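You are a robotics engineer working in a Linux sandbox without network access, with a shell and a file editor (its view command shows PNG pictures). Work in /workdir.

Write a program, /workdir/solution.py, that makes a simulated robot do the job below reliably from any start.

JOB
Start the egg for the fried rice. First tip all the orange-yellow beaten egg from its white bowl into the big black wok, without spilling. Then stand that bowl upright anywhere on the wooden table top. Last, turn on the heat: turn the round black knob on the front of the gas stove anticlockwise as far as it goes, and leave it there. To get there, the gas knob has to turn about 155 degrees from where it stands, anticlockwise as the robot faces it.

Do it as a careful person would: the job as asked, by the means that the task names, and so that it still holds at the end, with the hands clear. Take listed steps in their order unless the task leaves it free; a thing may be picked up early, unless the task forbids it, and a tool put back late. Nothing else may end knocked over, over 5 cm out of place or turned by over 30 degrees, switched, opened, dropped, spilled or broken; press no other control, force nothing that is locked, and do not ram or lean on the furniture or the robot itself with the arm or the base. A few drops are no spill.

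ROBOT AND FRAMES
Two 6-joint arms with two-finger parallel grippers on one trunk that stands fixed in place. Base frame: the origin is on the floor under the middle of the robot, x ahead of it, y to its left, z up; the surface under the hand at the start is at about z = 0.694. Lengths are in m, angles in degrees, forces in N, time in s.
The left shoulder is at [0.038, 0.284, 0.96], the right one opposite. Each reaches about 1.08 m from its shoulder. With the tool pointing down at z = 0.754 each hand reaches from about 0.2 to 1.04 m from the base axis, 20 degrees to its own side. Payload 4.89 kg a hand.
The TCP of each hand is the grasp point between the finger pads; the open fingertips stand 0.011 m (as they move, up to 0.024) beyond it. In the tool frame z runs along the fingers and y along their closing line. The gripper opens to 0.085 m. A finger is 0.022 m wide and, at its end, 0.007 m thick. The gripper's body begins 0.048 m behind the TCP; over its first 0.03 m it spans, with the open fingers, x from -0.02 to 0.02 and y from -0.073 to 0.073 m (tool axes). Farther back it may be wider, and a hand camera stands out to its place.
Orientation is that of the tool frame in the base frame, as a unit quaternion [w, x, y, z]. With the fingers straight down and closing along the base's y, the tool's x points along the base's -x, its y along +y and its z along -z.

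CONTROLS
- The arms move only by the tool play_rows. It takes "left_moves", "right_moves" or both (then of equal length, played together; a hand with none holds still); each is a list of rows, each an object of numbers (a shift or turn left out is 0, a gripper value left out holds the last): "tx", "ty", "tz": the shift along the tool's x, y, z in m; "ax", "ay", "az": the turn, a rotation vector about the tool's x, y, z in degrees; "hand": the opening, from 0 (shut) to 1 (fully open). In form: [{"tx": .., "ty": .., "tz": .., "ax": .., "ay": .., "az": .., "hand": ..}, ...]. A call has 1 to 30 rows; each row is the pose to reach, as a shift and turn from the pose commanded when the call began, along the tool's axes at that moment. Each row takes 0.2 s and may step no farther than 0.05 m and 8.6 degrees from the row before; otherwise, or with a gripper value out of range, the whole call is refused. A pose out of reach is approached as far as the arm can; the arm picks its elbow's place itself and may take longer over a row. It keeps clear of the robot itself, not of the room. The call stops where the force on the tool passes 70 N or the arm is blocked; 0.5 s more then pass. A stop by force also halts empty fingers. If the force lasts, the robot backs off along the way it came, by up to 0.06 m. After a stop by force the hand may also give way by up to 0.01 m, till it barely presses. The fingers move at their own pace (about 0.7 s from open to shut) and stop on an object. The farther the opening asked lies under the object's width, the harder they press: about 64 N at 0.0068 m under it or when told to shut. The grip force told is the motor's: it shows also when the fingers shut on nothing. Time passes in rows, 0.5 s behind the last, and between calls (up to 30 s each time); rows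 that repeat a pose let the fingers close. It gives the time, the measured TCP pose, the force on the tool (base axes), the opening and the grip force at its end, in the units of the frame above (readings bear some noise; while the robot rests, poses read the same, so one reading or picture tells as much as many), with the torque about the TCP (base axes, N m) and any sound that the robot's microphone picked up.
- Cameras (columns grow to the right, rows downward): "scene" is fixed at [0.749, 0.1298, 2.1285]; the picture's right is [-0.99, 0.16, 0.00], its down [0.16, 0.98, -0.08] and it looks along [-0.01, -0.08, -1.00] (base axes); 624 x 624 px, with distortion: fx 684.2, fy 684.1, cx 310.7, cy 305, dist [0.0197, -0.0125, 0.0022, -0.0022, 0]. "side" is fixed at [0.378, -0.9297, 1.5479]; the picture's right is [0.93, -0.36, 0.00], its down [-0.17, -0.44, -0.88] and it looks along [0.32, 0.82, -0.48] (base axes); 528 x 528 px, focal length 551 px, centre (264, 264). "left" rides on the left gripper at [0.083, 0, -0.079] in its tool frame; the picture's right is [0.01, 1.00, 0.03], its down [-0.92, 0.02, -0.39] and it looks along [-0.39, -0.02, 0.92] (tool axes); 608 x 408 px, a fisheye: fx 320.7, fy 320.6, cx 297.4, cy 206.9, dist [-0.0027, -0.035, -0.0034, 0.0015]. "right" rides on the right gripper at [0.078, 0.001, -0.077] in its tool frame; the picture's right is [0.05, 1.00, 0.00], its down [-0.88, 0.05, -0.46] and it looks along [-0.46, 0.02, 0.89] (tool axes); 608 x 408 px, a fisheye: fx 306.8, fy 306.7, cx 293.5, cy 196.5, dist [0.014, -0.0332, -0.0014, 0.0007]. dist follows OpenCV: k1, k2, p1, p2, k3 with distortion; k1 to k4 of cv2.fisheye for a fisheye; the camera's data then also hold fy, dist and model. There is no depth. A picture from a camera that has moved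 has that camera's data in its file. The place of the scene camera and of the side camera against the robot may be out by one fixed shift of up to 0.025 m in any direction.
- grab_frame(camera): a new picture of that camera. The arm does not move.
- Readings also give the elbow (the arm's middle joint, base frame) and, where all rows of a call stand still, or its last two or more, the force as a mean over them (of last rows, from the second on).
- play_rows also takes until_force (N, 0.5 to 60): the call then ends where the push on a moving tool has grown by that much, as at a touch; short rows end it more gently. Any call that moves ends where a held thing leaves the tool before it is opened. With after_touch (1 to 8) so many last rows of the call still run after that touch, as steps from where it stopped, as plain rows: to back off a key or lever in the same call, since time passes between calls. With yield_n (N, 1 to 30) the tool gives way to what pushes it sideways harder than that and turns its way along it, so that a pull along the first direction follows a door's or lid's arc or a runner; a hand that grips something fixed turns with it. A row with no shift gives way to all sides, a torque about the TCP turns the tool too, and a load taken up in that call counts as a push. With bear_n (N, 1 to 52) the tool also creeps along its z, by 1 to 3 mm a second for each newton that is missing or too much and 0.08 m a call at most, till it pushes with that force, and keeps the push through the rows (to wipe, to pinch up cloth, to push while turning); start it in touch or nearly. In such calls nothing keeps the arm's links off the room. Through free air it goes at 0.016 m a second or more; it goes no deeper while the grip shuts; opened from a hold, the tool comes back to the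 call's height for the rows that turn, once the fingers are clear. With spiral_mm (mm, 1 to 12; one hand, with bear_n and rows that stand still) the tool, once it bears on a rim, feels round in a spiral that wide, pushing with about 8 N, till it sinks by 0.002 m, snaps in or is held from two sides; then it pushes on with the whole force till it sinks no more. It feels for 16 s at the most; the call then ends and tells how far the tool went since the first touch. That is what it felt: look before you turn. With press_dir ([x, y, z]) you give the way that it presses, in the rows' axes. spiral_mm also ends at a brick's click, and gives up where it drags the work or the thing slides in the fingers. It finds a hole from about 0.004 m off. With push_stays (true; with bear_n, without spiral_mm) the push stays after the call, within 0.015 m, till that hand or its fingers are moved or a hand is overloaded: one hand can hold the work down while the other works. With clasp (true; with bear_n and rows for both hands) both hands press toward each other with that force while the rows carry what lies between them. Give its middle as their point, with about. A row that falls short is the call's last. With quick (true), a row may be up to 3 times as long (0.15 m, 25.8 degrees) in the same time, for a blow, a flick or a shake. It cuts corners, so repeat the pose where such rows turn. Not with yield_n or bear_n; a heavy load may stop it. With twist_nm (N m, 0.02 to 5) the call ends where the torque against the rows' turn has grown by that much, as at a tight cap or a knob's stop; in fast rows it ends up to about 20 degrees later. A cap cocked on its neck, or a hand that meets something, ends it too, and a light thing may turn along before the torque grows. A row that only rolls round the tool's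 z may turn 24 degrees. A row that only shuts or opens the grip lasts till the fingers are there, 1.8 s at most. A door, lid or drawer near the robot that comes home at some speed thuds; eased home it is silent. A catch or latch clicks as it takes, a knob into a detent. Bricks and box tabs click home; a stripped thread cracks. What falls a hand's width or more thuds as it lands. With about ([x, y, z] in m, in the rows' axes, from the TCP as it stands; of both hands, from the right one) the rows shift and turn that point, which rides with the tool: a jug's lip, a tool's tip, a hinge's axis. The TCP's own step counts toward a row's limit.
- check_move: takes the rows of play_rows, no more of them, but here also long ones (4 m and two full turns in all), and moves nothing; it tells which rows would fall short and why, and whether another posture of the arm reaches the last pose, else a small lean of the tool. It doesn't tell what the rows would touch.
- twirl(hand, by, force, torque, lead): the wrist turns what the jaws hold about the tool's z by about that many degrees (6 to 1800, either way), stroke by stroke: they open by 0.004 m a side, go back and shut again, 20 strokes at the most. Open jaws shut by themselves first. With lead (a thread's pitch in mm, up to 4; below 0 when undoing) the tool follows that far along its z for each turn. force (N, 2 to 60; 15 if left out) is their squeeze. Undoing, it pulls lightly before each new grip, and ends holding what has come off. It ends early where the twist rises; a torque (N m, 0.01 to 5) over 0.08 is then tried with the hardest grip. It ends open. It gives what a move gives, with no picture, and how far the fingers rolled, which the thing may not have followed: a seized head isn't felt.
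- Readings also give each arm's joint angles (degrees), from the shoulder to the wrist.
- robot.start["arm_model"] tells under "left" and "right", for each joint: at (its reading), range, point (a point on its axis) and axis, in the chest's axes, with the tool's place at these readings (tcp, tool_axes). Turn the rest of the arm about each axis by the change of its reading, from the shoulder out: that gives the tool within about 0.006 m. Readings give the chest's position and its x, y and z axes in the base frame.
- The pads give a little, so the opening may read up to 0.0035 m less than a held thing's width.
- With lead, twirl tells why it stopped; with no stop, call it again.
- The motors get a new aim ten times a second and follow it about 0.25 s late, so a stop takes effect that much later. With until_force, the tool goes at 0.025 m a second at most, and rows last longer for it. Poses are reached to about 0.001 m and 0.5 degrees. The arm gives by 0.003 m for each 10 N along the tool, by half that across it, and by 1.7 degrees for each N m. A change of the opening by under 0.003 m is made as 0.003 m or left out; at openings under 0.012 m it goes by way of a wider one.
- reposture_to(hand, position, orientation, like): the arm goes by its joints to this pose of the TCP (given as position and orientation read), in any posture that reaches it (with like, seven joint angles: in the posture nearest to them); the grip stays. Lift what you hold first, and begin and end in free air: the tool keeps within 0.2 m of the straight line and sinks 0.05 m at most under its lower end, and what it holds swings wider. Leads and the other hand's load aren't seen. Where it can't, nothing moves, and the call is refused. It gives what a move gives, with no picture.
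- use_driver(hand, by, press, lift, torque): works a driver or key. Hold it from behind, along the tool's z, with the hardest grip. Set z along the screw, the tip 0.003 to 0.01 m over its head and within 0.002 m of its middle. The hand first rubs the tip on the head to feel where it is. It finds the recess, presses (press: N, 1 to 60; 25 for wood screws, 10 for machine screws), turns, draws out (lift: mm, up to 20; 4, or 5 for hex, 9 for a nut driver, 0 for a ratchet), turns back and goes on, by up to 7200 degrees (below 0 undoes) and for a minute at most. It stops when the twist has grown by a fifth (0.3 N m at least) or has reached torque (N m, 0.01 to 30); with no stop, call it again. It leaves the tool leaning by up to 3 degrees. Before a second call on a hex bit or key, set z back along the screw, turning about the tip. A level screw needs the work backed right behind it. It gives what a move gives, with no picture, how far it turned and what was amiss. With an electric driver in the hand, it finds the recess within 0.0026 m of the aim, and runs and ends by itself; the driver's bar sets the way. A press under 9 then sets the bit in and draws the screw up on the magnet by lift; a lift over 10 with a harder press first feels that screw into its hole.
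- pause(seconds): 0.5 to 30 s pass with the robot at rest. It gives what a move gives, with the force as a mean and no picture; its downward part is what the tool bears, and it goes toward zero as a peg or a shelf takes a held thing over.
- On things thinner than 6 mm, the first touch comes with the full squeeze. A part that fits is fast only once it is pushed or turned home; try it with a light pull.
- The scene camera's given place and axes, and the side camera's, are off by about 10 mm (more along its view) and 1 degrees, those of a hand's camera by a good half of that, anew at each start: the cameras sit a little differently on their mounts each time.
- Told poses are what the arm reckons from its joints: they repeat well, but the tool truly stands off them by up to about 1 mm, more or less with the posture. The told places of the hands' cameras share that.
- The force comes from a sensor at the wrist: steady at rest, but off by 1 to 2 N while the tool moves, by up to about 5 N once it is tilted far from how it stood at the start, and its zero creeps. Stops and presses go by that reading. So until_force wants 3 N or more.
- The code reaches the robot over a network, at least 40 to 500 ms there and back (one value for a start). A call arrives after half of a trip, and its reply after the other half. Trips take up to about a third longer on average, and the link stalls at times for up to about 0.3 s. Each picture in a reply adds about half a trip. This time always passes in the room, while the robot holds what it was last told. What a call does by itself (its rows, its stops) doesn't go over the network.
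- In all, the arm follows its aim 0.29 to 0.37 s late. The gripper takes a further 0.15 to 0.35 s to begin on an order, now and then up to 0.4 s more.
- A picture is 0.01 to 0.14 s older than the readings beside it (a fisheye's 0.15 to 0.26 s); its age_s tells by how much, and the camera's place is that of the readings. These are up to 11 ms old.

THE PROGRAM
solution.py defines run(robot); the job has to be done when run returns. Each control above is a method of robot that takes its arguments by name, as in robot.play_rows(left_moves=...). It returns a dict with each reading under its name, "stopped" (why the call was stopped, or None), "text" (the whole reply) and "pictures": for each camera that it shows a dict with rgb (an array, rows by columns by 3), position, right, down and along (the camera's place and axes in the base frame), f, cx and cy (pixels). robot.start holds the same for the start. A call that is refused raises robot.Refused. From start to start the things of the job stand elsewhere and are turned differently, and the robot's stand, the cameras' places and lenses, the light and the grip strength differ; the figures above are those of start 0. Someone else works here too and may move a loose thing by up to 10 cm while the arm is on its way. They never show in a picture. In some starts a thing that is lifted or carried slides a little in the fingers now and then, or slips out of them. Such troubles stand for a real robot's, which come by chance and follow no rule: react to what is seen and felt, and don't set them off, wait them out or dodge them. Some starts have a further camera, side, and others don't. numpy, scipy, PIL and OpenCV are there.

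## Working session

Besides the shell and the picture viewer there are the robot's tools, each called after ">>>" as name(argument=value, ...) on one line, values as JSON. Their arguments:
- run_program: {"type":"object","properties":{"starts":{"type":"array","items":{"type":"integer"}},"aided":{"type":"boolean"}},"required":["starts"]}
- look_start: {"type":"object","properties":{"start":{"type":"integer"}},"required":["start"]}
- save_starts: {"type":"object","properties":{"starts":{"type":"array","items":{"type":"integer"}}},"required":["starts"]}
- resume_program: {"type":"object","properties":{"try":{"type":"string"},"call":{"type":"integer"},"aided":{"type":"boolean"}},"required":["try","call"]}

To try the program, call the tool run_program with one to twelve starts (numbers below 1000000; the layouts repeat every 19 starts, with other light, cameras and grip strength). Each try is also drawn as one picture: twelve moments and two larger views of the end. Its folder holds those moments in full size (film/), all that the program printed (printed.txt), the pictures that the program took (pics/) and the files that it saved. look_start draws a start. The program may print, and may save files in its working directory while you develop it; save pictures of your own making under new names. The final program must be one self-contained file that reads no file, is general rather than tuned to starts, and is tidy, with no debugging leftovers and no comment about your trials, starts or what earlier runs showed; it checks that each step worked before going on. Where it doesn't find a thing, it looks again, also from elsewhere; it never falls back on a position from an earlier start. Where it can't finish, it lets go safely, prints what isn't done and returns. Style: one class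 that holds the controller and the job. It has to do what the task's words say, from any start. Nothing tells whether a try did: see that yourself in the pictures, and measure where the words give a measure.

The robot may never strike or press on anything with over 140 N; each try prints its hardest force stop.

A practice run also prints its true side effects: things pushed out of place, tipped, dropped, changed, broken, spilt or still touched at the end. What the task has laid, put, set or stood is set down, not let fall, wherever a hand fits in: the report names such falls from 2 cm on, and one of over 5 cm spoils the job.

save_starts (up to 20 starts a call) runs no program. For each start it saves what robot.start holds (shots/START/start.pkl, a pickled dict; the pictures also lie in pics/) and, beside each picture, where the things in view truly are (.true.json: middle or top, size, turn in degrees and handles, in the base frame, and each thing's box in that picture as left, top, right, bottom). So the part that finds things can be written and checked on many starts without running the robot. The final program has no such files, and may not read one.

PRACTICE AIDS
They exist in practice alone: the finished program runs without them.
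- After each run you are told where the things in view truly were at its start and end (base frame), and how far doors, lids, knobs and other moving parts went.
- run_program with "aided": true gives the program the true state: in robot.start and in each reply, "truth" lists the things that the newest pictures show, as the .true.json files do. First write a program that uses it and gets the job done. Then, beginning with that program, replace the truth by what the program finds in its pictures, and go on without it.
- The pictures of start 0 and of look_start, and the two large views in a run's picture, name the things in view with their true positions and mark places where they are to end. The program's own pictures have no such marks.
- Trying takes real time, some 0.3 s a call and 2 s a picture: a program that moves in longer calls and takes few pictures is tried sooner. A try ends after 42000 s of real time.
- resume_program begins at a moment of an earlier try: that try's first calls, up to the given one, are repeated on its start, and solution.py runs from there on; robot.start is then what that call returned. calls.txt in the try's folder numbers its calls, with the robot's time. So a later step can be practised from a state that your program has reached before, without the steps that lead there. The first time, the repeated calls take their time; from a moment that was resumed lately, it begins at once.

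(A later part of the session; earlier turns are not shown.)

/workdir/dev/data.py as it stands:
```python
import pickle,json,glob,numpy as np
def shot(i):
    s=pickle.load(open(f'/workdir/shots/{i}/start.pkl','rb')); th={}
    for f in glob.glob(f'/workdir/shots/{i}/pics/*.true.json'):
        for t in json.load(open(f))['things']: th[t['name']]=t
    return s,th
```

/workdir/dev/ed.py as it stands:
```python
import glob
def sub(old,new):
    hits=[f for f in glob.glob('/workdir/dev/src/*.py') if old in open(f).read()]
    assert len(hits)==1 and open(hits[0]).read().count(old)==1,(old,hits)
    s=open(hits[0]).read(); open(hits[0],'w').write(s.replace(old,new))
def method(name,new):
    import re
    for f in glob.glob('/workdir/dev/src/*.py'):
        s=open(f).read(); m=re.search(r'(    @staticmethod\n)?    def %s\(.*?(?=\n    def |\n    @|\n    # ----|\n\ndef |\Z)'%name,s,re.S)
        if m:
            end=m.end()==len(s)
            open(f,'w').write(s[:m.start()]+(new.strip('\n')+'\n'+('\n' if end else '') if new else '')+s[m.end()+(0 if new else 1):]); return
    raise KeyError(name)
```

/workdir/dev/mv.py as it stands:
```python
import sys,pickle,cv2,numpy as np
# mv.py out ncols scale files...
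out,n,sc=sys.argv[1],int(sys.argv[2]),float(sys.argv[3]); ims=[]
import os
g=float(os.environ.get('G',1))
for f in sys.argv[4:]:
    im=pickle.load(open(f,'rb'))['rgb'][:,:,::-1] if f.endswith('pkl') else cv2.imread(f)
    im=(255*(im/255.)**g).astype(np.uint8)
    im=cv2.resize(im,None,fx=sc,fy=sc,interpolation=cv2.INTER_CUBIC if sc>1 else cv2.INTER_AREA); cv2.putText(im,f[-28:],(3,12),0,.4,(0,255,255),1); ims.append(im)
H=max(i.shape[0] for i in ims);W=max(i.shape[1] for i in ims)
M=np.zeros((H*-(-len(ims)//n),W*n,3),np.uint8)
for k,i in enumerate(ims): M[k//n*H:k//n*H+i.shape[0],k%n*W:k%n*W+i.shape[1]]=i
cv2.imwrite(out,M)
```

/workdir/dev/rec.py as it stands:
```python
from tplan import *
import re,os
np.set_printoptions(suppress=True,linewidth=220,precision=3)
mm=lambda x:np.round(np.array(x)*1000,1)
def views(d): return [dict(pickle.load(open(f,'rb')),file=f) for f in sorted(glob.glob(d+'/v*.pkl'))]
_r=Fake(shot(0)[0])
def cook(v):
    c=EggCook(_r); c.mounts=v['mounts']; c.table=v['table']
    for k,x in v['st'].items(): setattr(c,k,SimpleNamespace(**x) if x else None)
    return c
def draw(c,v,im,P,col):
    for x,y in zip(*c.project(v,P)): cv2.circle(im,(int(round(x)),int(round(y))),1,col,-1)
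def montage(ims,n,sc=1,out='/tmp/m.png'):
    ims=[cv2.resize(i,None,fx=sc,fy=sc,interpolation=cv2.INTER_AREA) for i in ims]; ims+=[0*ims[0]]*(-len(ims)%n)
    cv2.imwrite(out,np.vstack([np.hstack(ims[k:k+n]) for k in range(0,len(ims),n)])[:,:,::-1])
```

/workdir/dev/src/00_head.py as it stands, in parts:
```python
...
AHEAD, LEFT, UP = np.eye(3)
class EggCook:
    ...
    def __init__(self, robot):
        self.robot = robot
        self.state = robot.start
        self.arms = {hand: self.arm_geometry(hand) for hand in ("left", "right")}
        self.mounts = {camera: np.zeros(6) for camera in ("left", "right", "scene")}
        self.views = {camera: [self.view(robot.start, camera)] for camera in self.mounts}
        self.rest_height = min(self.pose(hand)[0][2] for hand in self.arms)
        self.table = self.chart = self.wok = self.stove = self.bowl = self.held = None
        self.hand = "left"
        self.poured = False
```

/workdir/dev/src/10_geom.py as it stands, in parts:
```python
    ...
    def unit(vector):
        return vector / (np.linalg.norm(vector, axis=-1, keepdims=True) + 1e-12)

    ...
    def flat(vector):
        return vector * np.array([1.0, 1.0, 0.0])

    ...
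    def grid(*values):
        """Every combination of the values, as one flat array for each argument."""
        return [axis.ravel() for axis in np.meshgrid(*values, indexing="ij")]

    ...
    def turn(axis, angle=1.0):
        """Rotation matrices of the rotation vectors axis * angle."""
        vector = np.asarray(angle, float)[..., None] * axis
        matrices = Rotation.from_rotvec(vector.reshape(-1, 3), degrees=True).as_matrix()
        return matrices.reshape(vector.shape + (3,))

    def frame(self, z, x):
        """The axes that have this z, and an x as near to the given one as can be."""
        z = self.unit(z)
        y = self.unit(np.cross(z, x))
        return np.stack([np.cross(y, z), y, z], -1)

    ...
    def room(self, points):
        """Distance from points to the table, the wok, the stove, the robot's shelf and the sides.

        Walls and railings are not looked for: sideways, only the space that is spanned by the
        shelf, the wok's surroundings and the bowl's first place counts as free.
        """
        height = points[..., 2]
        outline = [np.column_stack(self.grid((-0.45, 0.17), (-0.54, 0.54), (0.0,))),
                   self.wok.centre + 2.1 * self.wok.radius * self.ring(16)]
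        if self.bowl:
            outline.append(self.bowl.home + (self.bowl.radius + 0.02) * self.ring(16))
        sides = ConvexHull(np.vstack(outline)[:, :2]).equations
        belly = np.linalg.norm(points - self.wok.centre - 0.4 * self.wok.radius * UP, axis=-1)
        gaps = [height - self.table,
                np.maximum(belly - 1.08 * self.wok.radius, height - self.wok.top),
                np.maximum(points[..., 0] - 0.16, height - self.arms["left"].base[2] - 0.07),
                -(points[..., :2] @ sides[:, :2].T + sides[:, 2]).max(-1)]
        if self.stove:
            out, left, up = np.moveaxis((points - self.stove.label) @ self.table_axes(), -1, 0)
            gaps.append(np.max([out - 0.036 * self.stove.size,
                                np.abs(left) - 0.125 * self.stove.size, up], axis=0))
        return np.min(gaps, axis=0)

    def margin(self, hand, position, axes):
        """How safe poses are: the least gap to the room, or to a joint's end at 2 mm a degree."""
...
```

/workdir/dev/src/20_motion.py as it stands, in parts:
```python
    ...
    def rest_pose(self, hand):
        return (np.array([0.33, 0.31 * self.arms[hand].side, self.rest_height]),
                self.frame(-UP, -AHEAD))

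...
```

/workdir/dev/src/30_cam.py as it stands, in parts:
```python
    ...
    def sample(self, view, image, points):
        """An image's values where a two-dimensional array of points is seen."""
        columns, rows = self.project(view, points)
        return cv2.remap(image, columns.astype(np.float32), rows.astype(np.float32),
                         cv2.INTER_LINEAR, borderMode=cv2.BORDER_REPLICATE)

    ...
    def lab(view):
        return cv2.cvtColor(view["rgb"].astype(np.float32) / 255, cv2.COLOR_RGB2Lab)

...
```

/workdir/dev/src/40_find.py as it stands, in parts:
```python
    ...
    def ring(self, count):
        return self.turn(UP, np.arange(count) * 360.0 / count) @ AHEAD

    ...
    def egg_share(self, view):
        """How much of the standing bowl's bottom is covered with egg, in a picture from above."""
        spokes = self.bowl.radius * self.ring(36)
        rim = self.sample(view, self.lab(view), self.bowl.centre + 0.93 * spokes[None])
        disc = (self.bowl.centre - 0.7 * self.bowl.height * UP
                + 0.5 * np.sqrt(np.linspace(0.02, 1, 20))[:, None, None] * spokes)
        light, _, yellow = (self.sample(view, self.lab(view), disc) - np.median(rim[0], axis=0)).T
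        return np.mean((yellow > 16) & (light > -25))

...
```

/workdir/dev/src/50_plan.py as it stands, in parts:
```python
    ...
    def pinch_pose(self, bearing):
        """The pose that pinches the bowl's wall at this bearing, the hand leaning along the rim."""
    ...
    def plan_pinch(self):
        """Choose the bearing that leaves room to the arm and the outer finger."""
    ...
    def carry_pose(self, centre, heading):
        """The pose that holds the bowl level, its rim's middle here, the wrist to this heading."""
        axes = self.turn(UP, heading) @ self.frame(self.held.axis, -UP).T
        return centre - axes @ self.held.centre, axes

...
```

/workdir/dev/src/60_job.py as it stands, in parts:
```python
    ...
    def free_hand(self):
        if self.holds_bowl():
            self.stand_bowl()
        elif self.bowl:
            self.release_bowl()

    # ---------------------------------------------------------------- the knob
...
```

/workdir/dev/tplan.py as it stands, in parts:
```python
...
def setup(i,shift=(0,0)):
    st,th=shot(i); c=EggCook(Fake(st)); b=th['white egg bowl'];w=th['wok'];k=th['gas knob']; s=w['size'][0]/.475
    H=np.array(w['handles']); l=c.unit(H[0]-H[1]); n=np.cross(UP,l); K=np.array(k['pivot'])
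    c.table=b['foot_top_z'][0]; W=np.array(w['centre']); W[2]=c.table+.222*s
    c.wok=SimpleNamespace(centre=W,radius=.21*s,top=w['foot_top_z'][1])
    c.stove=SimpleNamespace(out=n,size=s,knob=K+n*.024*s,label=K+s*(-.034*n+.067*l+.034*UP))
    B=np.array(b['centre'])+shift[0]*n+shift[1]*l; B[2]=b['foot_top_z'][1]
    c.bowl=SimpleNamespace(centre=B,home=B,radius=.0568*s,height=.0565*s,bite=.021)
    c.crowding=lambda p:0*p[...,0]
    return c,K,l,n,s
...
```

```bash
cd /workdir/runs; for i in 4 18; do echo == $i; cut -c1-210 014_start$i/log.txt | sed 's/: the force on the tool.*got//'; done; echo == 12; tail -22 014_start12/log.txt | cut -c1-220; echo == 7; head -22 014_start7/log.txt | cut -c1-160; grep plan_pour 014*/log.txt
```

```text
== 4
  17.0 v07 survey_stove 0.7966 wok [ 0.8993 -0.139   1.0486] 0.24 knob [ 0.6205 -0.186   0.8452] 1.146 175.3
  35.9 v13 fit_rim [0.4879 0.1123 0.8603] 0.0655 0.7
  35.9 v13 egg_share 0.9083333333333333
  35.9 v14 find_bowl [0.4879 0.1123 0.8603] 0.0655 0.0638 [[0.488, 0.112, 0.828], -177.0, 0]
  35.9 v14 plan_pinch -115.0
  40.9 v15 fit_rim [0.4879 0.1122 0.8603] 0.0655 0.76
  46.5 v15   gap 0.0 F[-0.8 -1.1  0.2] T[ 0.45 -0.37  0.17] gap 0.0048 70.7 q[ 34.  18. 131. 176. 103.   3.] []
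  46.5 v16 check_hold F[-0.8 -1.1  0.2] T[ 0.45 -0.37  0.17] gap 0.0048 70.7 q[ 34.  18. 131. 176. 103.   3.] [[0.488, 0.11, 0.828], -178.0, 0]
  49.4 v17 check_hold F[-0.7 -1.8 -3.7] T[ 0.12 -0.19  0.09] gap 0.0048 70.7 q[ 34.   8. 128. 163. 103.   3.] [[0.487, 0.11, 0.896], -178.0, 2]
  49.4 v17 take_bowl
  49.4 v18 plan_pour [146.34 247.5   75.     0.1    0.03]
  49.4 v18 plan_carry 0.038
  58.5 v19 check_hold F[-1.5 -1.9 -4.2] T[ 0.11 -0.24  0.14] gap 0.0048 70.6 q[ 33.  37.  53. 119.  90. -22.] [[0.759, -0.12, 1.104], 155.0, 1]
  88.9 v20 check_hold F[-1.5 -2.7 -6.9] T[-0.54 -0.54  0.32] gap 0.0036 69.7 q[ 14.  48.  74. 235.  64. 116.] [[0.817, -0.072, 1.18], -174.0, 126]
  98.6 v21 check_hold F[-0.6 -1.9 -3. ] T[ 0.18 -0.16  0.08] gap 0.0036 69.5 q[ 32.  37.  52. 119.  89. -22.] [[0.765, -0.127, 1.096], 153.0, 8]
  98.6 v21 pour_egg
  98.6 v21 plan_stand [0.484  0.082  0.8603] 165 0.039
  98.6 v21 plan_carry 0.034
 104.9 v22 check_hold F[-1.  -1.9 -2.7] T[ 0.17 -0.22  0.12] gap 0.0036 69.9 q[ 35.   9. 127. 165. 100.  -4.] [[0.491, 0.079, 0.886], 171.0, 7]
 108.5 v22   play stand_bowl stopped in row 14 (left hand) [] F[-0.6 -1.5 -2.1
 110.5 v22 plan_stand [0.536  0.182  0.8603] -180 0.062
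 112.6 v23 check_hold F[-0.6 -1.6 -3.1] T[ 0.15 -0.22  0.08] gap 0.0036 69.7 q[ 24.   9. 128. 164. 101.   0.] [[0.542, 0.179, 0.875], -174.0, 7]
 116.0 v23   play stand_bowl stopped in row 14 (left hand) [] F[-0.6 -1.8 -2.4
 118.0 v23 plan_stand [0.588  0.094  0.8603] -180 0.079
 120.2 v24 check_hold F[-1.  -1.3 -2.6] T[ 0.09 -0.2   0.08] gap 0.0036 69.7 q[ 31.  20. 112. 158. 105.   7.] [[0.592, 0.093, 0.877], -173.0, 3]
 123.6 v24   play stand_bowl stopped in row 14 (left hand) [] F[-1.1 -1.4 -2. 
 125.6 v24 stand_bowl RAISED the bowl found no footing on the table
 125.6 v24 plan_stand [0.524  0.29   0.8603] -165 0.05
 128.4 v25 check_hold F[-0.4 -1.4 -2.3] T[ 0.15 -0.14  0.09] gap 0.0036 69.7 q[ 14.   3. 133. 163. 104.   5.] [[0.527, 0.291, 0.878], -158.0, 3]
 131.9 v25   play stand_bowl stopped in row 14 (left hand) [] F[-0.3 -1.6 -1.7
 133.9 v25 plan_stand [0.54   0.39   0.8603] -150 0.026
 135.9 v26 check_hold F[-0.4 -1.4 -1.4] T[ 0.09 -0.12  0.07] gap 0.0036 69.1 q[  3.   4. 133. 163. 106.   8.] [[0.543, 0.391, 0.877], -143.0, 3]
 139.3 v26   play stand_bowl stopped in row 14 (left hand) [] F[ 0.2 -1.2 -0.3
 141.3 v26 plan_stand [0.452  0.214  0.8603] -135 0.074
 144.0 v27 check_hold F[-0.2 -0.5 -1.6] T[ 0.02 -0.1   0.02] gap 0.0036 69.6 q[ 30.   8. 122. 138. 118.  52.] [[0.455, 0.213, 0.873], -129.0, 6]
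 147.4 v27   play stand_bowl stopped in row 14 (left hand) [] F[ 0.2 -1.  -0.1
 149.5 v27 stand_bowl RAISED the bowl found no footing on the table
 149.5 v27 plan_stand [0.544  0.002  0.8603] 165 0.079
 152.3 v28 check_hold F[-0.4 -1.7 -3.3] T[ 0.14 -0.18  0.06] gap 0.0036 69.6 q[ 39.  20. 112. 160. 102.  -0.] [[0.546, 0.0, 0.875], 171.0, 5]
 155.7 v28   play stand_bowl stopped in row 14 (left hand) [] F[-0.9 -1.8 -1.8
 157.8 v28 plan_stand [ 0.46   -0.402   0.8603] 150 0.047
 162.2 v29 check_hold F[-0.6 -1.6 -3.3] T[ 0.11 -0.19  0.07] gap 0.0036 69.8 q[ 64.  57.  47. 129. 106.   9.] [[0.463, -0.403, 0.876], 157.0, 2]
 165.6 v29   play stand_bowl stopped in row 14 (left hand) [] F[-1.2 -1.5 -1.2
 167.7 v29 plan_stand [0.448  0.142  0.8603] -165 0.03
 173.1 v30 check_hold F[-0.7 -2.  -2.5] T[ 0.22 -0.19  0.11] gap 0.0036 69.4 q[ 38.   8. 126. 153. 113.  28.] [[0.45, 0.143, 0.875], -158.0, 3]
 176.5 v30   play stand_bowl stopped in row 14 (left hand) [] F[-0.3 -1.4 -1.5
 178.5 v30 stand_bowl RAISED the bowl found no footing on the table
== 18
  20.7 v07 survey_stove 0.8074 wok [ 0.9017 -0.0831  1.0629] 0.243 knob [ 0.614  -0.1373  0.8562] 1.168 174.4
  43.0 v13 fit_rim [0.4392 0.4459 0.8723] 0.0664 0.63
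  43.0 v13 egg_share 0.85
  64.1 v19 fit_rim [0.4391 0.4459 0.8725] 0.0664 0.63
  64.1 v19 egg_share 0.8319444444444445
  88.7 v25 fit_rim [ 0.2205 -0.4498  0.8719] 0.0673 0.09
 111.4 v31 fit_rim [0.4391 0.4458 0.8723] 0.0665 0.62
 111.4 v31 egg_share 0.7416666666666667
 117.4 v34 find_bowl RAISED the left arm has no free way
== 12
 126.7 v24 fit_rim [0.5708 0.2199 0.7571] 0.0589 0.61
 126.7 v24 egg_share 0.0
 126.7 v24 check_bowl True
 130.6 v24 plan_knob ('right', -45)
 144.5 v27 survey_stove 0.6998 wok [ 0.9621 -0.0823  0.9293] 0.219 knob [ 0.7058 -0.1216  0.7432] 1.028 174.4
 150.4 v28 fit_pointer [0.  0.8 0.2] -0.2 0.72 0.0
 157.1 v28   gap 0.0052 F[-0.4 -4.4  0.2] T[0.48 0.03 0.36] gap 0.0084 19.5 q[ 19.  47. 106. 185. 103.  21.] []
 163.7 v28   play stroke_knob None [] F[ 0.4 -3.7  1.8] T[0.68 0.36 0.26] gap 0.0084 20.5 q[ 31.  56.  89. 156. 144.  16.]
 166.5 v28   gap 0.0282 F[ 1.1 -4.9  2.7] T[0.6  0.31 0.3 ] gap 0.0279 0.0 q[ 31.  56.  89. 156. 144.  16.] []
 168.4 v28 stroke_knob False
 172.1 v29 fit_pointer [0.  0.3 0. ] 44.8 0.69 44.4
 179.7 v29   gap 0.0309 F[-0.5 -3.8 -0.4] T[ 0.37 -0.05  0.29] gap 0.0341 19.4 q[  4.  56. 113. 218.  61.  37.] []
 190.0 v29   play stroke_knob None [] F[ 1.1 -4.7  2.5] T[0.67 0.49 0.23] gap 0.0341 18.9 q[ 31.  57.  89. 157. 144.  16.]
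 191.8 v29   gap 0.0539 F[ 1.2 -4.5  3.2] T[0.61 0.36 0.26] gap 0.0536 0.0 q[ 31.  57.  89. 157. 144.  16.] []
 193.7 v29 stroke_knob False
 197.4 v30 fit_pointer [-0.   0.4  0.7] 135.1 0.72 134.7
 205.4 v30   gap 0.0052 F[-1.4 -4.4 -2.4] T[0.33 0.03 0.29] gap 0.0084 19.9 q[  4.  55. 113. 217.  62.  38.] []
 208.0 v30   play stroke_knob None [] F[ -3.3  -5.3 -11.8] T[0.39 0.2  0.32] gap 0.0084 19.7 q[  8.  51. 114. 208.  73.  31.]
 223.1 v30   play stroke_knob stopped in row 25 (right hand): the held thing left the tool; the commanded pose is now the measured one [] F[ 0.1 -3.7  0.7] T[0.41 0.09 0.34] gap 0.0031 0.0 q[ 21.  47. 104. 182. 109.  20.
 225.5 v30   gap 0.0282 F[-0.2 -4.2  0.9] T[0.49 0.1  0.4 ] gap 0.0285 0.0 q[ 21.  47. 104. 182. 109.  20.] []
 227.4 v30 stroke_knob True
 230.1 v31 fit_pointer [-0.   0.5  2. ] 160.2 0.69 160.0
== 7
  18.6 v07 survey_stove 0.782 wok [ 0.8897 -0.0471  1.0319] 0.238 knob [ 0.6178 -0.122   0.8303] 1.126 179.6
  38.8 v13 fit_rim [0.4173 0.1254 0.8446] 0.0648 0.78
  38.8 v13 egg_share 0.6027777777777777
  57.8 v19 fit_rim [0.4172 0.1255 0.8443] 0.0648 0.78
  57.8 v19 egg_share 0.7583333333333333
  77.0 v25 fit_rim [0.7528 0.4903 0.8354] 0.0608 0.67
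  77.0 v25 egg_share 0.5277777777777778
  96.7 v31 fit_rim [0.4172 0.1256 0.8445] 0.0648 0.78
  96.7 v31 egg_share 0.9055555555555556
  96.7 v32 find_bowl [0.4172 0.1256 0.8445] 0.0648 0.0628 [[0.417, 0.126, 0.814], 104.0, 0]
  96.7 v32 plan_pinch -50.0
 102.7 v33 fit_rim [0.4171 0.1255 0.8445] 0.0648 0.61
 108.5 v33   gap 0.0 F[0.8 0.3 3. ] T[0.03 0.25 0.09] gap 0.0073 77.3 q[ 40.  24. 113. 132. 119.  79.] []
 108.5 v34 check_hold F[0.8 0.3 3. ] T[0.03 0.25 0.09] gap 0.0073 77.3 q[ 40.  24. 113. 132. 119.  79.] [[0.418, 0.124, 0.814], 103.0, 0]
 111.6 v35 check_hold F[ 0.6  0.  -0.9] T[-0.16  0.09  0.02] gap 0.0067 77.7 q[ 40.  17. 109. 122. 119.  79.] [[0.419, 0.124, 0.879], 103.0, 2]
 111.6 v35 take_bowl
 111.6 v36 plan_pour [173.1  247.5   75.     0.07   0.03]
 111.6 v36 plan_carry 0.042
 121.2 v37 check_hold F[ 0.3  0.3 -1.5] T[-0.12  0.2   0.03] gap 0.0067 78.1 q[ 32.  44.  42. 114. 102.   1.] [[0.796, -0.073, 1.084], 37.0, 1]
 152.4 v38 check_hold F[ 2.9  0.6 -1. ] T[ 0.18  0.1  -0.1 ] gap 0.0064 76.8 q[ 20.  45.  84. 239.  94. 104.] [[0.824, -0.003, 1.159], -2.0, 125]
 162.4 v39 check_hold F[ 0.6 -0.1 -0.4] T[-0.03  0.24  0.06] gap 0.0056 75.7 q[ 32.  44.  42. 114. 102.   2.] [[0.801, -0.073, 1.085], 30.0, 7]
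 162.4 v39 pour_egg
014_start1/log.txt:  53.4 v18 plan_pour [172.71 225.   100.     0.03   0.03]
014_start12/log.txt:  54.9 v18 plan_pour [173.33 247.5   50.     0.09   0.03]
014_start13/log.txt:  54.2 v18 plan_pour [168.88 247.5   50.     0.09   0.03]
014_start14/log.txt:  58.2 v18 plan_pour [197.27 225.    75.     0.03   0.03]
014_start16/log.txt:  56.2 v18 plan_pour [202.46 225.    75.     0.03   0.03]
014_start21/log.txt:  54.5 v18 plan_pour [196.12 247.5   25.     0.09   0.03]
014_start22/log.txt:  51.2 v18 plan_pour [191.46 247.5   25.     0.09   0.03]
014_start28/log.txt:  52.7 v18 plan_pour [200.58 225.    75.     0.03   0.03]
014_start4/log.txt:  49.4 v18 plan_pour [146.34 247.5   75.     0.1    0.03]
014_start6/log.txt:  54.4 v18 plan_pour [193.96 247.5   25.     0.09   0.03]
014_start7/log.txt: 111.6 v36 plan_pour [173.1  247.5   75.     0.07   0.03]
```

```bash
cd /workdir/dev; python mv.py /tmp/m.png 4 0.75 ../runs/014_start{6,12,13,22}/v{20,21,23,26}*.pkl
```

```text
(no output)
```

View /tmp/m.png

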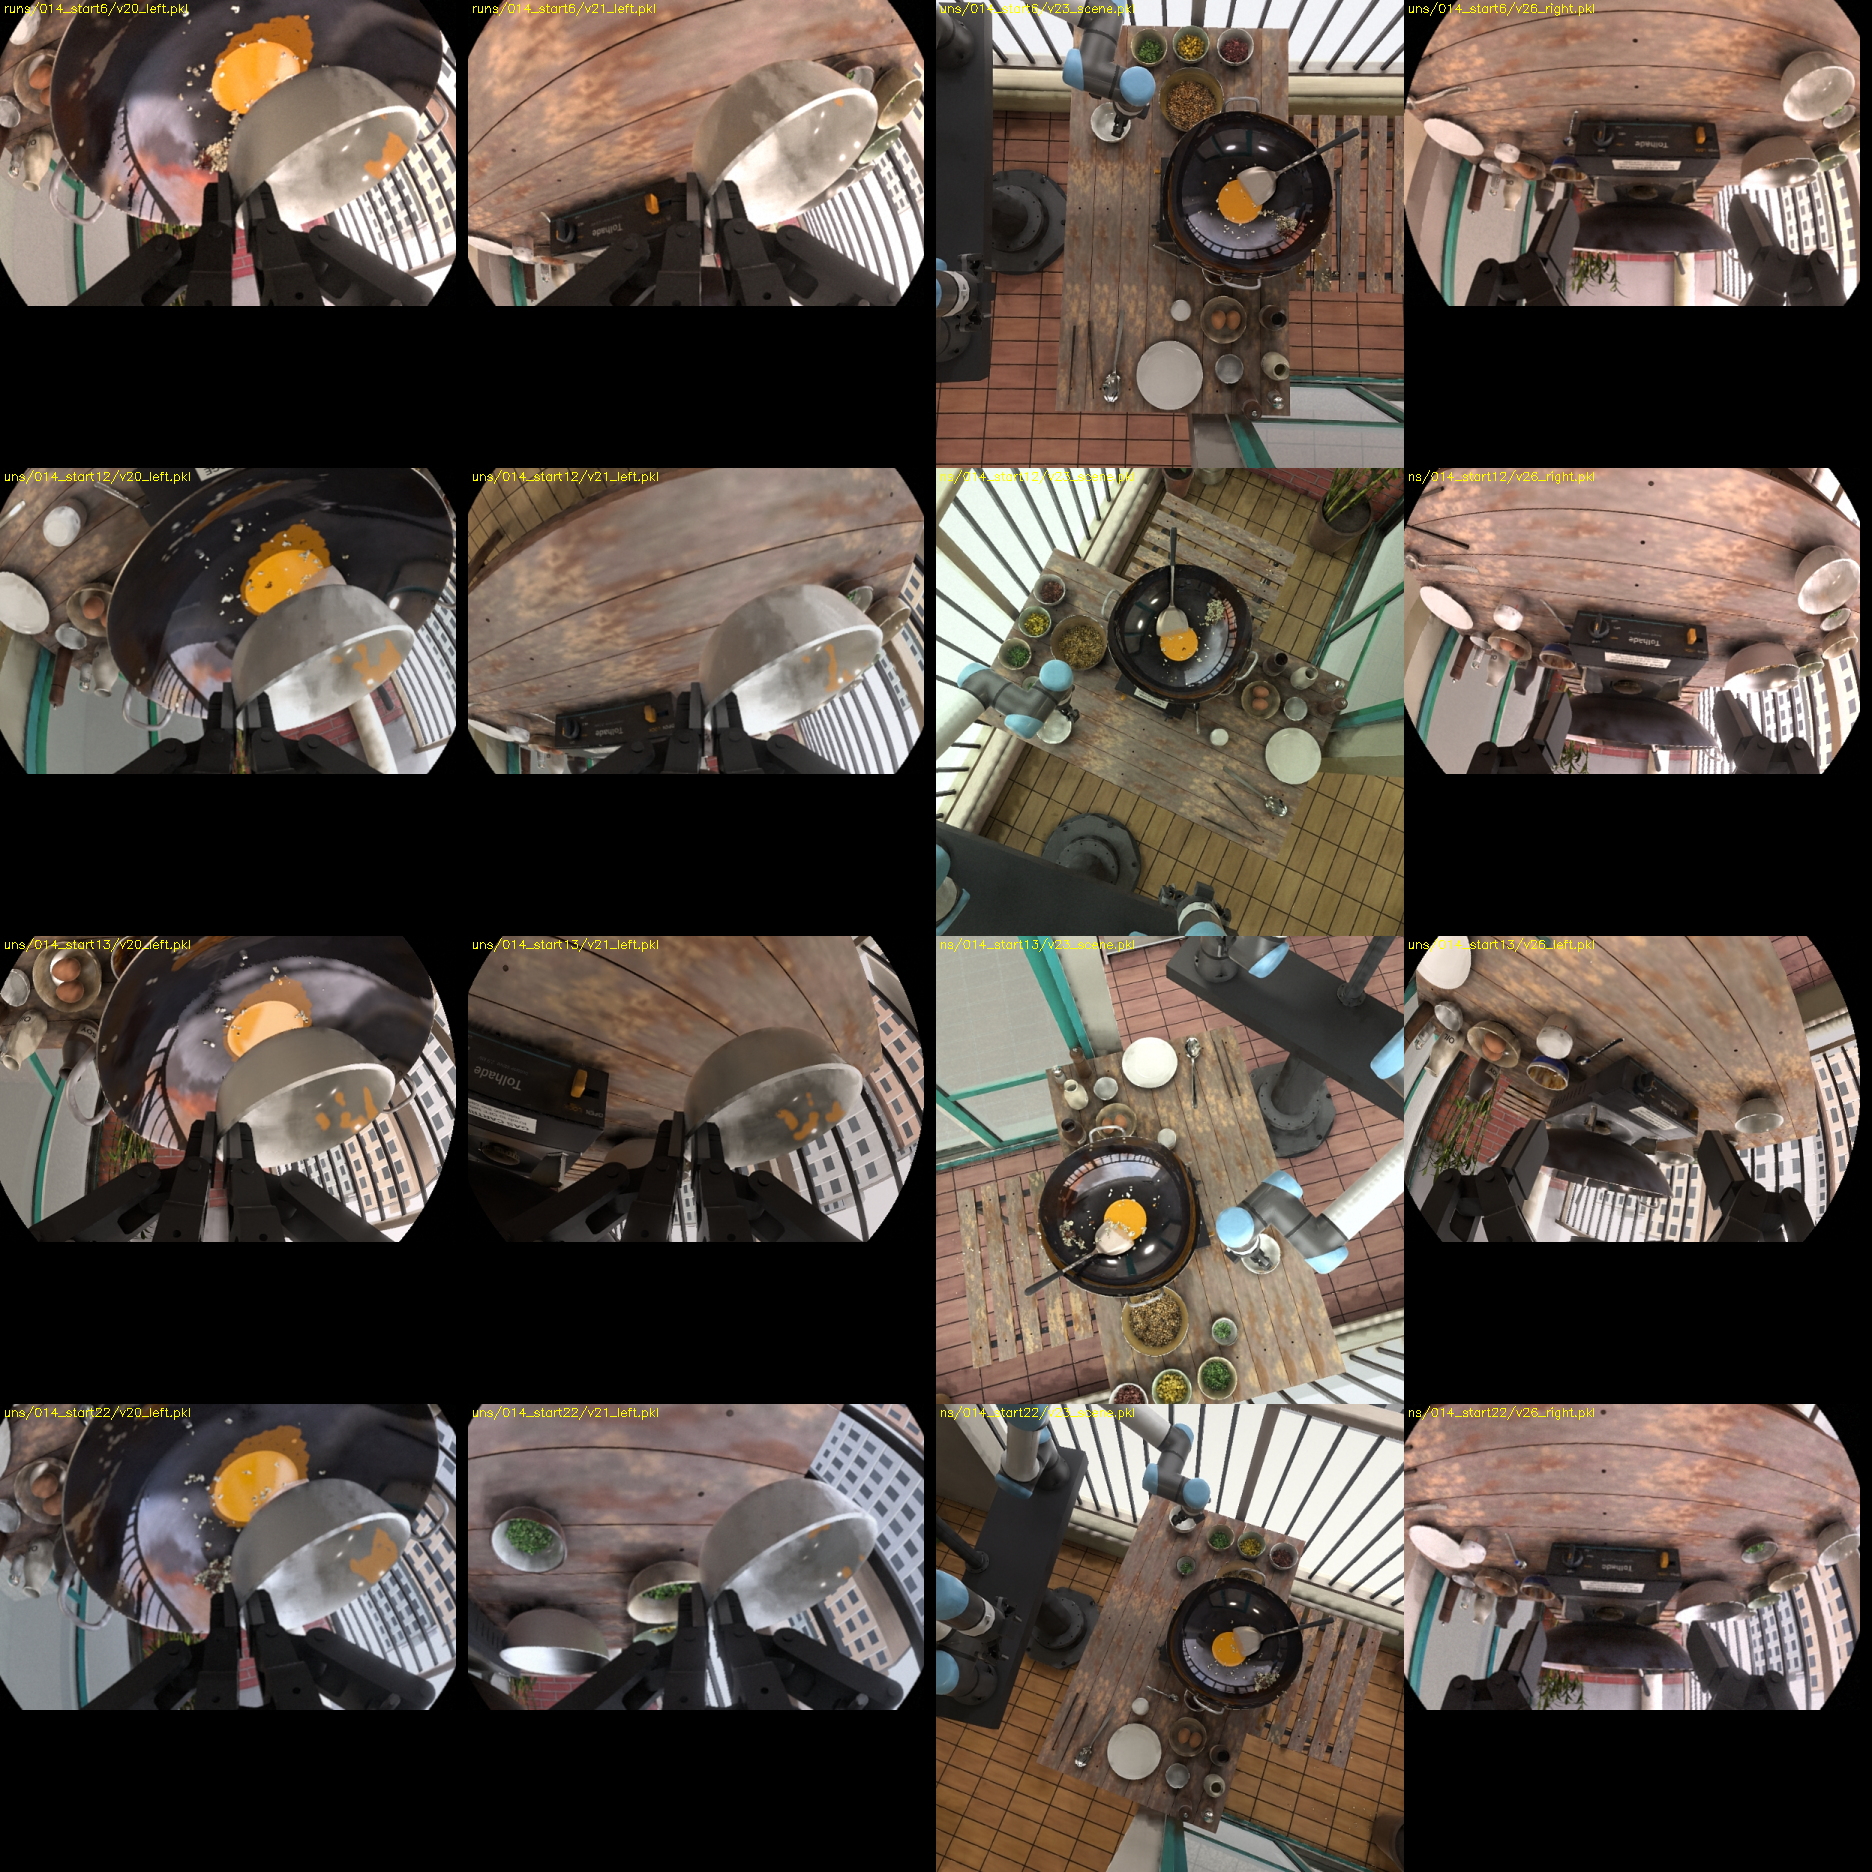

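```bash
cd /workdir/dev; for d in ../runs/014*; do echo $d $(grep check_hold $d/log.txt | head -6 | sed -E 's/.*gap ([0-9.]+) ([0-9]+).*, ([0-9]+)\]$/\1(\3)/') $(grep -m1 check_hold $d/log.txt | sed -E 's/.*gap [0-9.]+ ([0-9]+).*/\1N/'); done; python mv.py /tmp/m.png 4 0.75 ../runs/014_start4/v{18,19,20,23}*.pkl ../runs/014_start7/v{36,38,12,24}*.pkl ../runs/014_start18/v{10,11,12,30}*.pkl
```

```text
../runs/014_start1 0.0065(0) 0.0059(2) 0.0059(2) 0.0059(126) 0.0059(2) 0.0059(2) 27N
../runs/014_start12 0.0047(0) 0.0047(2) 0.0047(2) 0.0047(125) 0.0047(2) 0.0047(2) 30N
../runs/014_start13 0.0064(0) 0.0064(1) 0.0064(1) 0.0059(126) 0.0053(4) 0.0053(4) 85N
../runs/014_start14 0.0065(0) 0.0059(2) 0.0059(2) 0.0059(126) 0.0059(1) 0.0059(2) 37N
../runs/014_start16 0.0065(0) 0.0065(2) 0.0059(2) 0.0065(126) 0.0065(2) 0.0059(2) 27N
../runs/014_start18
../runs/014_start21 0.0061(0) 0.0058(1) 0.0058(2) 0.0058(126) 0.0058(2) 0.0058(2) 32N
../runs/014_start22 0.0045(0) 0.0045(2) 0.0045(2) 0.0045(125) 0.0045(2) 0.0045(1) 58N
../runs/014_start28 0.0064(0) 0.0064(2) 0.0064(1) 0.0064(126) 0.0064(2) 0.0064(1) 57N
../runs/014_start4 0.0048(0) 0.0048(2) 0.0048(1) 0.0036(126) 0.0036(8) 0.0036(7) 70N
../runs/014_start6 0.0065(0) 0.006(2) 0.006(2) 0.0056(126) 0.0053(3) 0.0048(8) 33N
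../runs/014_start7 0.0073(0) 0.0067(2) 0.0067(1) 0.0064(125) 0.0056(7) 0.0056(7) 77N
```

View /tmp/m.png

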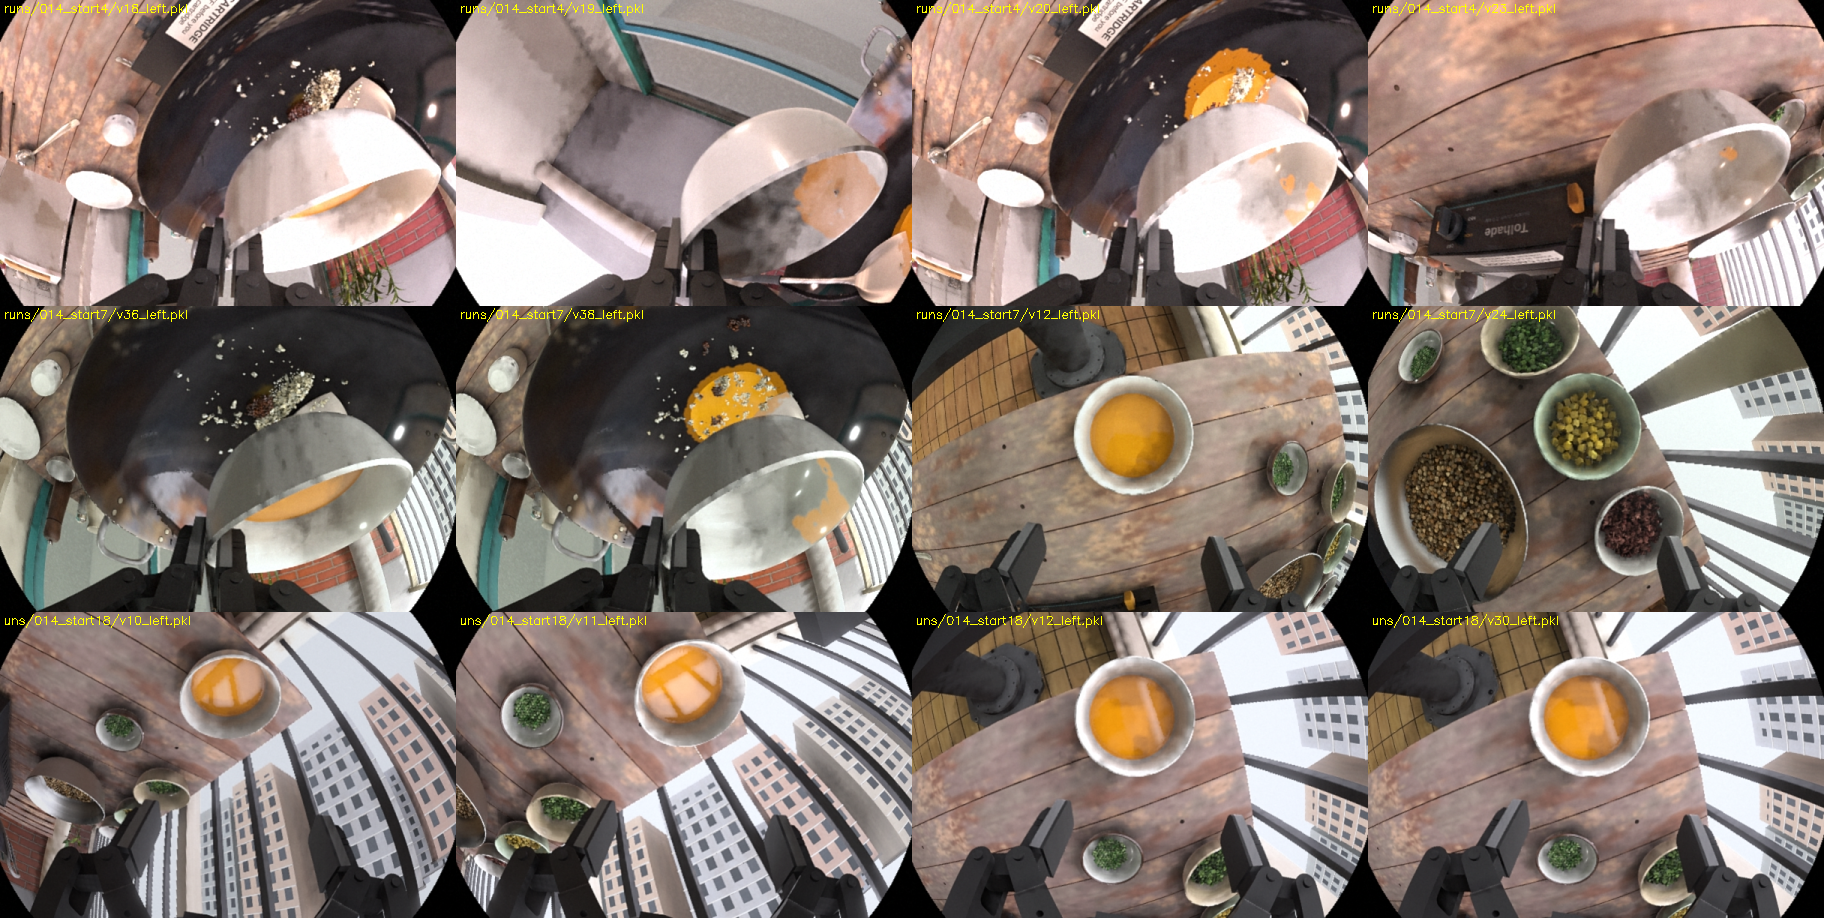

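```bash
cd /workdir/dev; cat > t6.py <<'E'
from rec import *
for d in sys.argv[1:]:
    V=views(d); out=[]
    for v in V:
        if v['tag'].endswith('check_hold') and v['camera']=='left' and v['truth']:
            c=cook(v); P,R=v['tool']; b=v['truth']['white egg bowl']
            if not out: A=c.frame(c.held.axis,AHEAD); x0=(b['centre']-P)@R
            out.append('%d:%s'%(v['t'],np.round(1e3*((b['centre']-P)@R-x0)@A).astype(int)))
    print(d[8:],*out)
for d in sys.argv[1:]:
    V=views(d)
    for k in (12,24):
      v=V[k]
      if v['tag']!='find_bowl': continue
      c=cook(V[k+1]); spokes=c.bowl.radius*c.ring(36); rim=c.sample(v,c.lab(v),c.bowl.centre+.93*spokes[None])
      disc=c.bowl.centre-.7*c.bowl.height*UP+.5*np.sqrt(np.linspace(.02,1,20))[:,None,None]*spokes
      x=(c.sample(v,c.lab(v),disc)-np.median(rim[0],axis=0)).reshape(-1,3); print(d[8:],k,np.percentile(x,[10,50,90],axis=0).T.round().tolist())
E
python t6.py ../runs/014*
```

```text
014_start1 50:[0 0 0] 53:[ 0  1 -1] 65:[ 1  1 -1] 97:[ 2  1 -2] 107:[0 1 0] 116:[ 0  1 -1]
014_start12 51:[0 0 0] 54:[ 0  1 -2] 64:[ 0  1 -2] 95:[-2 -1  2] 105:[-1  0 -3] 111:[-1  1 -3]
014_start13 51:[0 0 0] 54:[ 0  1 -1] 61:[0 0 0] 93:[-1  0  1] 102:[-3  0 -2] 109:[-2  0 -1]
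014_start14 54:[0 0 0] 58:[ 1  1 -1] 68:[ 0  0 -1] 100:[1 1 0] 110:[ 1  1 -1] 117:[ 0  1 -1]
014_start16 52:[0 0 0] 56:[ 0  1 -2] 66:[ 0  1 -2] 97:[ 1  0 -2] 107:[ 0  1 -2] 114:[ 1  1 -2]
014_start18
014_start21 51:[0 0 0] 54:[ 0  1 -2] 65:[ 0  1 -3] 95:[-1  0 -1] 105:[ 0  1 -2] 113:[ 0  1 -1]
014_start22 48:[0 0 0] 51:[ 1  1 -1] 62:[ 1  1 -1] 91:[-1  0  1] 100:[ 0  1 -1] 108:[ 0  1 -1]
014_start28 49:[0 0 0] 52:[ 0  0 -1] 61:[-1  1 -2] 92:[ 0  0 -1] 102:[ 0  0 -2] 109:[ 0  0 -2]
014_start4 46:[0 0 0] 49:[ 0  0 -1] 58:[ 1  0 -1] 88:[-5  0 -3] 98:[-6 -1 -8] 104:[ -6  -2 -12] 112:[ -5  -1 -22] 120:[ -3  -3 -21] 128:[ -2  -3 -20] 135:[ -1  -2 -21] 144:[ -2   0 -25] 152:[ -2  -2 -24] 162:[ -1  -3 -21] 173:[ -1  -3 -21]
014_start6 51:[0 0 0] 54:[ 0  0 -2] 63:[ 0  0 -2] 93:[-2 -1 -1] 103:[-2  0 -2] 110:[-3  2 -7]
014_start7 108:[0 0 0] 111:[-1  0 -4] 121:[-1  0 -4] 152:[-5 -1 -4] 162:[-6 -1 -4] 169:[-6 -2 -4]
014_start1 12 [[-13.0, -9.0, -5.0], [16.0, 18.0, 20.0], [40.0, 50.0, 57.0]]
014_start12 12 [[-24.0, -16.0, -14.0], [15.0, 18.0, 22.0], [62.0, 72.0, 74.0]]
014_start13 12 [[-21.0, -17.0, -16.0], [15.0, 17.0, 18.0], [60.0, 66.0, 68.0]]
014_start14 12 [[-21.0, -15.0, -14.0], [13.0, 13.0, 14.0], [52.0, 55.0, 61.0]]
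014_start16 12 [[-28.0, -20.0, -17.0], [17.0, 22.0, 25.0], [58.0, 65.0, 69.0]]
014_start18 12 [[-26.0, -17.0, -14.0], [15.0, 19.0, 22.0], [33.0, 57.0, 73.0]]
014_start18 24 [[-31.0, 9.0, 13.0], [-0.0, 2.0, 3.0], [-24.0, 5.0, 8.0]]
014_start21 12 [[-17.0, -10.0, -3.0], [11.0, 14.0, 16.0], [29.0, 49.0, 54.0]]
014_start22 12 [[-17.0, -14.0, -7.0], [13.0, 17.0, 19.0], [22.0, 47.0, 53.0]]
014_start28 12 [[-14.0, -9.0, -8.0], [14.0, 15.0, 16.0], [65.0, 70.0, 75.0]]
014_start4 12 [[-25.0, -22.0, -20.0], [16.0, 18.0, 26.0], [69.0, 75.0, 79.0]]
014_start6 12 [[-21.0, -14.0, -12.0], [11.0, 14.0, 21.0], [59.0, 61.0, 65.0]]
014_start7 12 [[-33.0, -24.0, -22.0], [18.0, 18.0, 19.0], [49.0, 56.0, 65.0]]
014_start7 24 [[-44.0, -24.0, -6.0], [7.0, 9.0, 11.0], [9.0, 22.0, 33.0]]
```

```bash
cd /workdir/dev; python - <<'E'
from ed import *
sub('''                np.maximum(belly - 1.08 * self.wok.radius, height - self.wok.top),
''','''                np.max([belly - 1.08 * self.wok.radius, height - self.wok.top, funnel], axis=0),
''')
sub('''        gaps = [height - self.table,
''','''        inward = self.wok.radius - np.linalg.norm(self.flat(points - self.wok.centre), axis=-1)
        funnel = 0.86 * (height - self.wok.top) + 0.51 * inward
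        gaps = [height - self.table,
''')
sub('''        Walls and railings are not looked for: sideways, only the space that is spanned by the
        shelf, the wok's surroundings and the bowl's first place counts as free.
''','''        In the wok, only a funnel that clears the spatula is free. Walls and railings are not
        looked for: sideways, only the space that is spanned by the shelf, the wok's surroundings
        and the places where the bowl was seen counts as free.
''')
sub('''        if self.bowl:
            outline.append(self.bowl.home + (self.bowl.radius + 0.02) * self.ring(16))
''','''        outline += [place + (self.bowl.radius + 0.02) * self.ring(16) for place in self.bowl_places]
''')
sub('''        self.poured = False
''','''        self.bowl_places = []
        self.poured = False
''')
sub("np.mean((yellow > 16) & (light > -25))","np.mean((yellow + 2 * red > 38) & (light > -40))")
sub("light, _, yellow = (self","light, red, yellow = (self")
E
sed -i 's/c.crowding=lambda/c.bowl_places=[B]; c.crowding=lambda/' tplan.py
cat > t7.py <<'E'
from tplan import *
np.set_printoptions(suppress=True,linewidth=220)
for i in (0,4,6,12,13,3,5):
    c,K,l,n,s=setup(i); P,R=c.pinch_pose(c.plan_pinch()); c.held=SimpleNamespace(centre=R.T@(c.bowl.centre-P),axis=R.T@UP)
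    c.state=dict(c.state,right_position=c.rest_pose('right')[0],right_orientation=[0,0,1,0])
    print('layout',i,c.wok.centre.round(2))
    hw=c.unit(c.flat(c.arms['left'].base-c.wok.centre))
    for b in (150,180,210,240,270):
      row=[]
      for short in (.015,.05):
        for t in (0,45,70,95,125):
            H,Z=c.grid(np.arange(0,360,10.),np.arange(-.08,.15,.01))
            ba=c.turn(UP,H)@c.turn(LEFT,t); ax=ba@c.carry_pose(UP,-b)[1]; ce=c.wok.centre+short*hw+Z[:,None]*UP-c.bowl.radius*ba[...,0]
            m=np.minimum(c.margin('left',ce-ax@c.held.centre,ax),c.room(ce)-c.bowl.radius+.012); ok=m>.016
            if ok.any(): z=Z[ok].min(); hs=H[ok&(Z<z+.021)]; row.append('%4d@%3d-%3d'%(z*1e3,hs.min(),hs.max()))
            else: row.append(' '*12)
        row.append('|')
      print(b,*row)
E
OMP_NUM_THREADS=1 python t7.py
```

```text
layout 0 [0.92 0.02 0.92]
150   29@  0-350  -40@180-290  -50@120-260    9@190-250              |   39@  0-350  -50@140-210  -50@110-190   19@190-260              |
180   39@  0-350  -30@210-260  -70@110-240  -30@220-240   59@140-180 |   39@  0-350  -50@150-220  -50@ 90-250  -10@130-240   69@140-190 |
210   39@  0-350               -70@ 80-190  -60@220-220   39@130-170 |   39@  0-350  -50@ 90-160  -50@ 60-220  -40@110-230   49@130-180 |
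240   29@  0-350  -40@ 30-140  -60@ 50-190   49@ 90-190              |   39@  0-350  -50@ 90-160  -50@ 40-200  -40@100-160   59@110-160 |
270   19@  0-350  -40@ 30-160    0@ 70-180  119@ 90-170              |   19@ 20-110  -50@130-170  -20@ 70-110    9@ 90-140   89@100-130 |
layout 4 [ 0.91 -0.13  1.05]
150   29@250-330               -50@170-230   49@130-220              |   39@240-330  -40@190-240  -50@130-240    9@180-240              |
180   39@270-350               -80@160-160  -10@120-210              |   39@  0-350               -60@130-210  -30@210-220   59@120-180 |
210   39@  0-350                              0@100-180              |   39@  0-350               -60@110-160  -10@ 90-190   29@110-160 |
240   29@  0-350               -60@ 80-130   49@ 90-160              |   39@  0-350               -50@ 60-150   39@ 80-170   49@100-140 |
270   19@  0-350  -40@ 50-100  -10@ 60- 70  109@ 90-140              |   29@  0-350  -40@ 40-120  -10@ 60- 70  109@ 80-150              |
layout 6 [ 0.9  -0.08  0.96]
150   29@240-350  -40@180-260  -60@130-250    9@240-240              |   39@  0-350  -40@180-250  -50@120-260    9@180-250              |
180   39@  0-350               -70@120-220  -40@220-230   59@150-170 |   39@  0-350               -60@110-230  -20@110-230   69@130-180 |
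210   39@  0-350               -70@ 90-180  -20@ 80-190   39@130-160 |   39@  0-350               -60@ 80-180  -50@ 70-210   49@120-170 |
240   29@  0-350  -40@ 50-100  -60@ 60-160   49@ 80-170              |   39@  0-350  -50@ 80-130  -50@ 50-180  -40@ 80-150   49@100-150 |
270   19@  0-350  -40@ 40-130  -10@ 60- 70  119@ 80-160              |   29@  0-350  -50@100-150  -30@ 40- 60    0@100-140              |
layout 12 [ 0.96 -0.08  0.93]
150   29@250-330               -40@180-230    9@190-200              |   39@240-340  -40@180-250  -40@140-240   19@190-240              |
180   39@  0-350               -70@150-200    0@120-210   59@130-180 |   39@  0-350               -50@130-220  -20@120-220   69@140-190 |
210   39@  0-350                              9@100-180   39@120-160 |   39@  0-350               -50@100-180  -40@100-170   49@120-170 |
240   29@  0-350               -60@ 80-140   49@ 90-160              |   39@  0-350  -30@ 60- 90  -50@ 60-160  -40@ 90-150   59@110-150 |
270   19@  0-350  -40@ 50-110  -10@ 60- 70  119@ 90-150              |   39@  0-350  -30@ 40-130    9@ 70-150    0@ 90-140              |
layout 13 [ 0.91 -0.15  0.91]
150   39@250-330  -40@200-230  -50@140-230    9@180-190              |   39@240-340  -40@170-240  -40@130-240   19@180-240              |
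180   39@  0-350               -70@140-200  -10@110-210   59@130-170 |   39@  0-350               -50@120-220  -20@110-220   69@130-180 |
210   39@  0-350               -70@120-150    9@100-180   39@110-160 |   39@  0-350               -50@ 90-180  -40@ 90-170   49@120-170 |
240   29@  0-350               -60@ 70-140   49@ 80-160              |   39@  0-350  -30@ 50- 90  -50@ 60-160  -40@ 80-150   59@100-150 |
270   19@  0-350  -40@ 40-110    0@ 60- 70  119@ 90-140              |   39@  0-350  -30@ 30-130  -20@ 60-100    0@ 80-140   89@ 90-120 |
layout 3 [ 0.88 -0.12  0.92]
150   29@230-350  -40@170-270  -50@120-250    9@110-240              |   39@  0-350  -40@170-240  -50@110-190   19@120-250              |
180   39@  0-350               -70@110-220  -30@ 90-220   59@120-170 |   39@  0-350  -30@200-240  -50@100-240  -30@ 90-230   69@120-180 |
210   39@  0-350               -70@ 80-180  -50@ 70-210   39@110-160 |   39@  0-350               -50@ 70-180  -40@ 70-210   49@110-170 |
240   29@  0-350  -40@ 30-110  -60@ 50-170   49@ 80-180              |   39@  0-350  -50@ 80-140  -50@ 40-180  -40@ 80-150   59@100-150 |
270   19@  0-350  -40@ 30-140    0@ 60- 70  119@ 70-160              |   29@  0-350  -40@ 80-150  -20@ 60- 90    0@ 80-140   89@ 90-110 |
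layout 5 [ 0.85 -0.13  1.07]
150   29@240-340  -50@180-250  -60@130-240  -10@240-240              |   39@230-340  -50@170-230  -60@120-250  -10@100-240              |
180   39@  0-350               -80@130-210  -40@220-220              |   39@  0-350               -70@110-220  -40@ 90-230   49@120-170 |
210   29@  0-350               -80@100-170  -20@ 80-190              |   49@  0-350               -70@ 80-180  -50@ 70-210   29@100-160 |
240   29@  0-350               -70@ 60-150   39@ 80-170              |   39@  0-350  -40@ 40-100  -60@ 50-170   39@ 80-180              |
270   19@  0-350  -40@ 40-120  -10@ 60- 70  109@ 80-150              |   29@  0-350  -50@ 60-140  -10@ 60- 70  109@ 70-160              |
```

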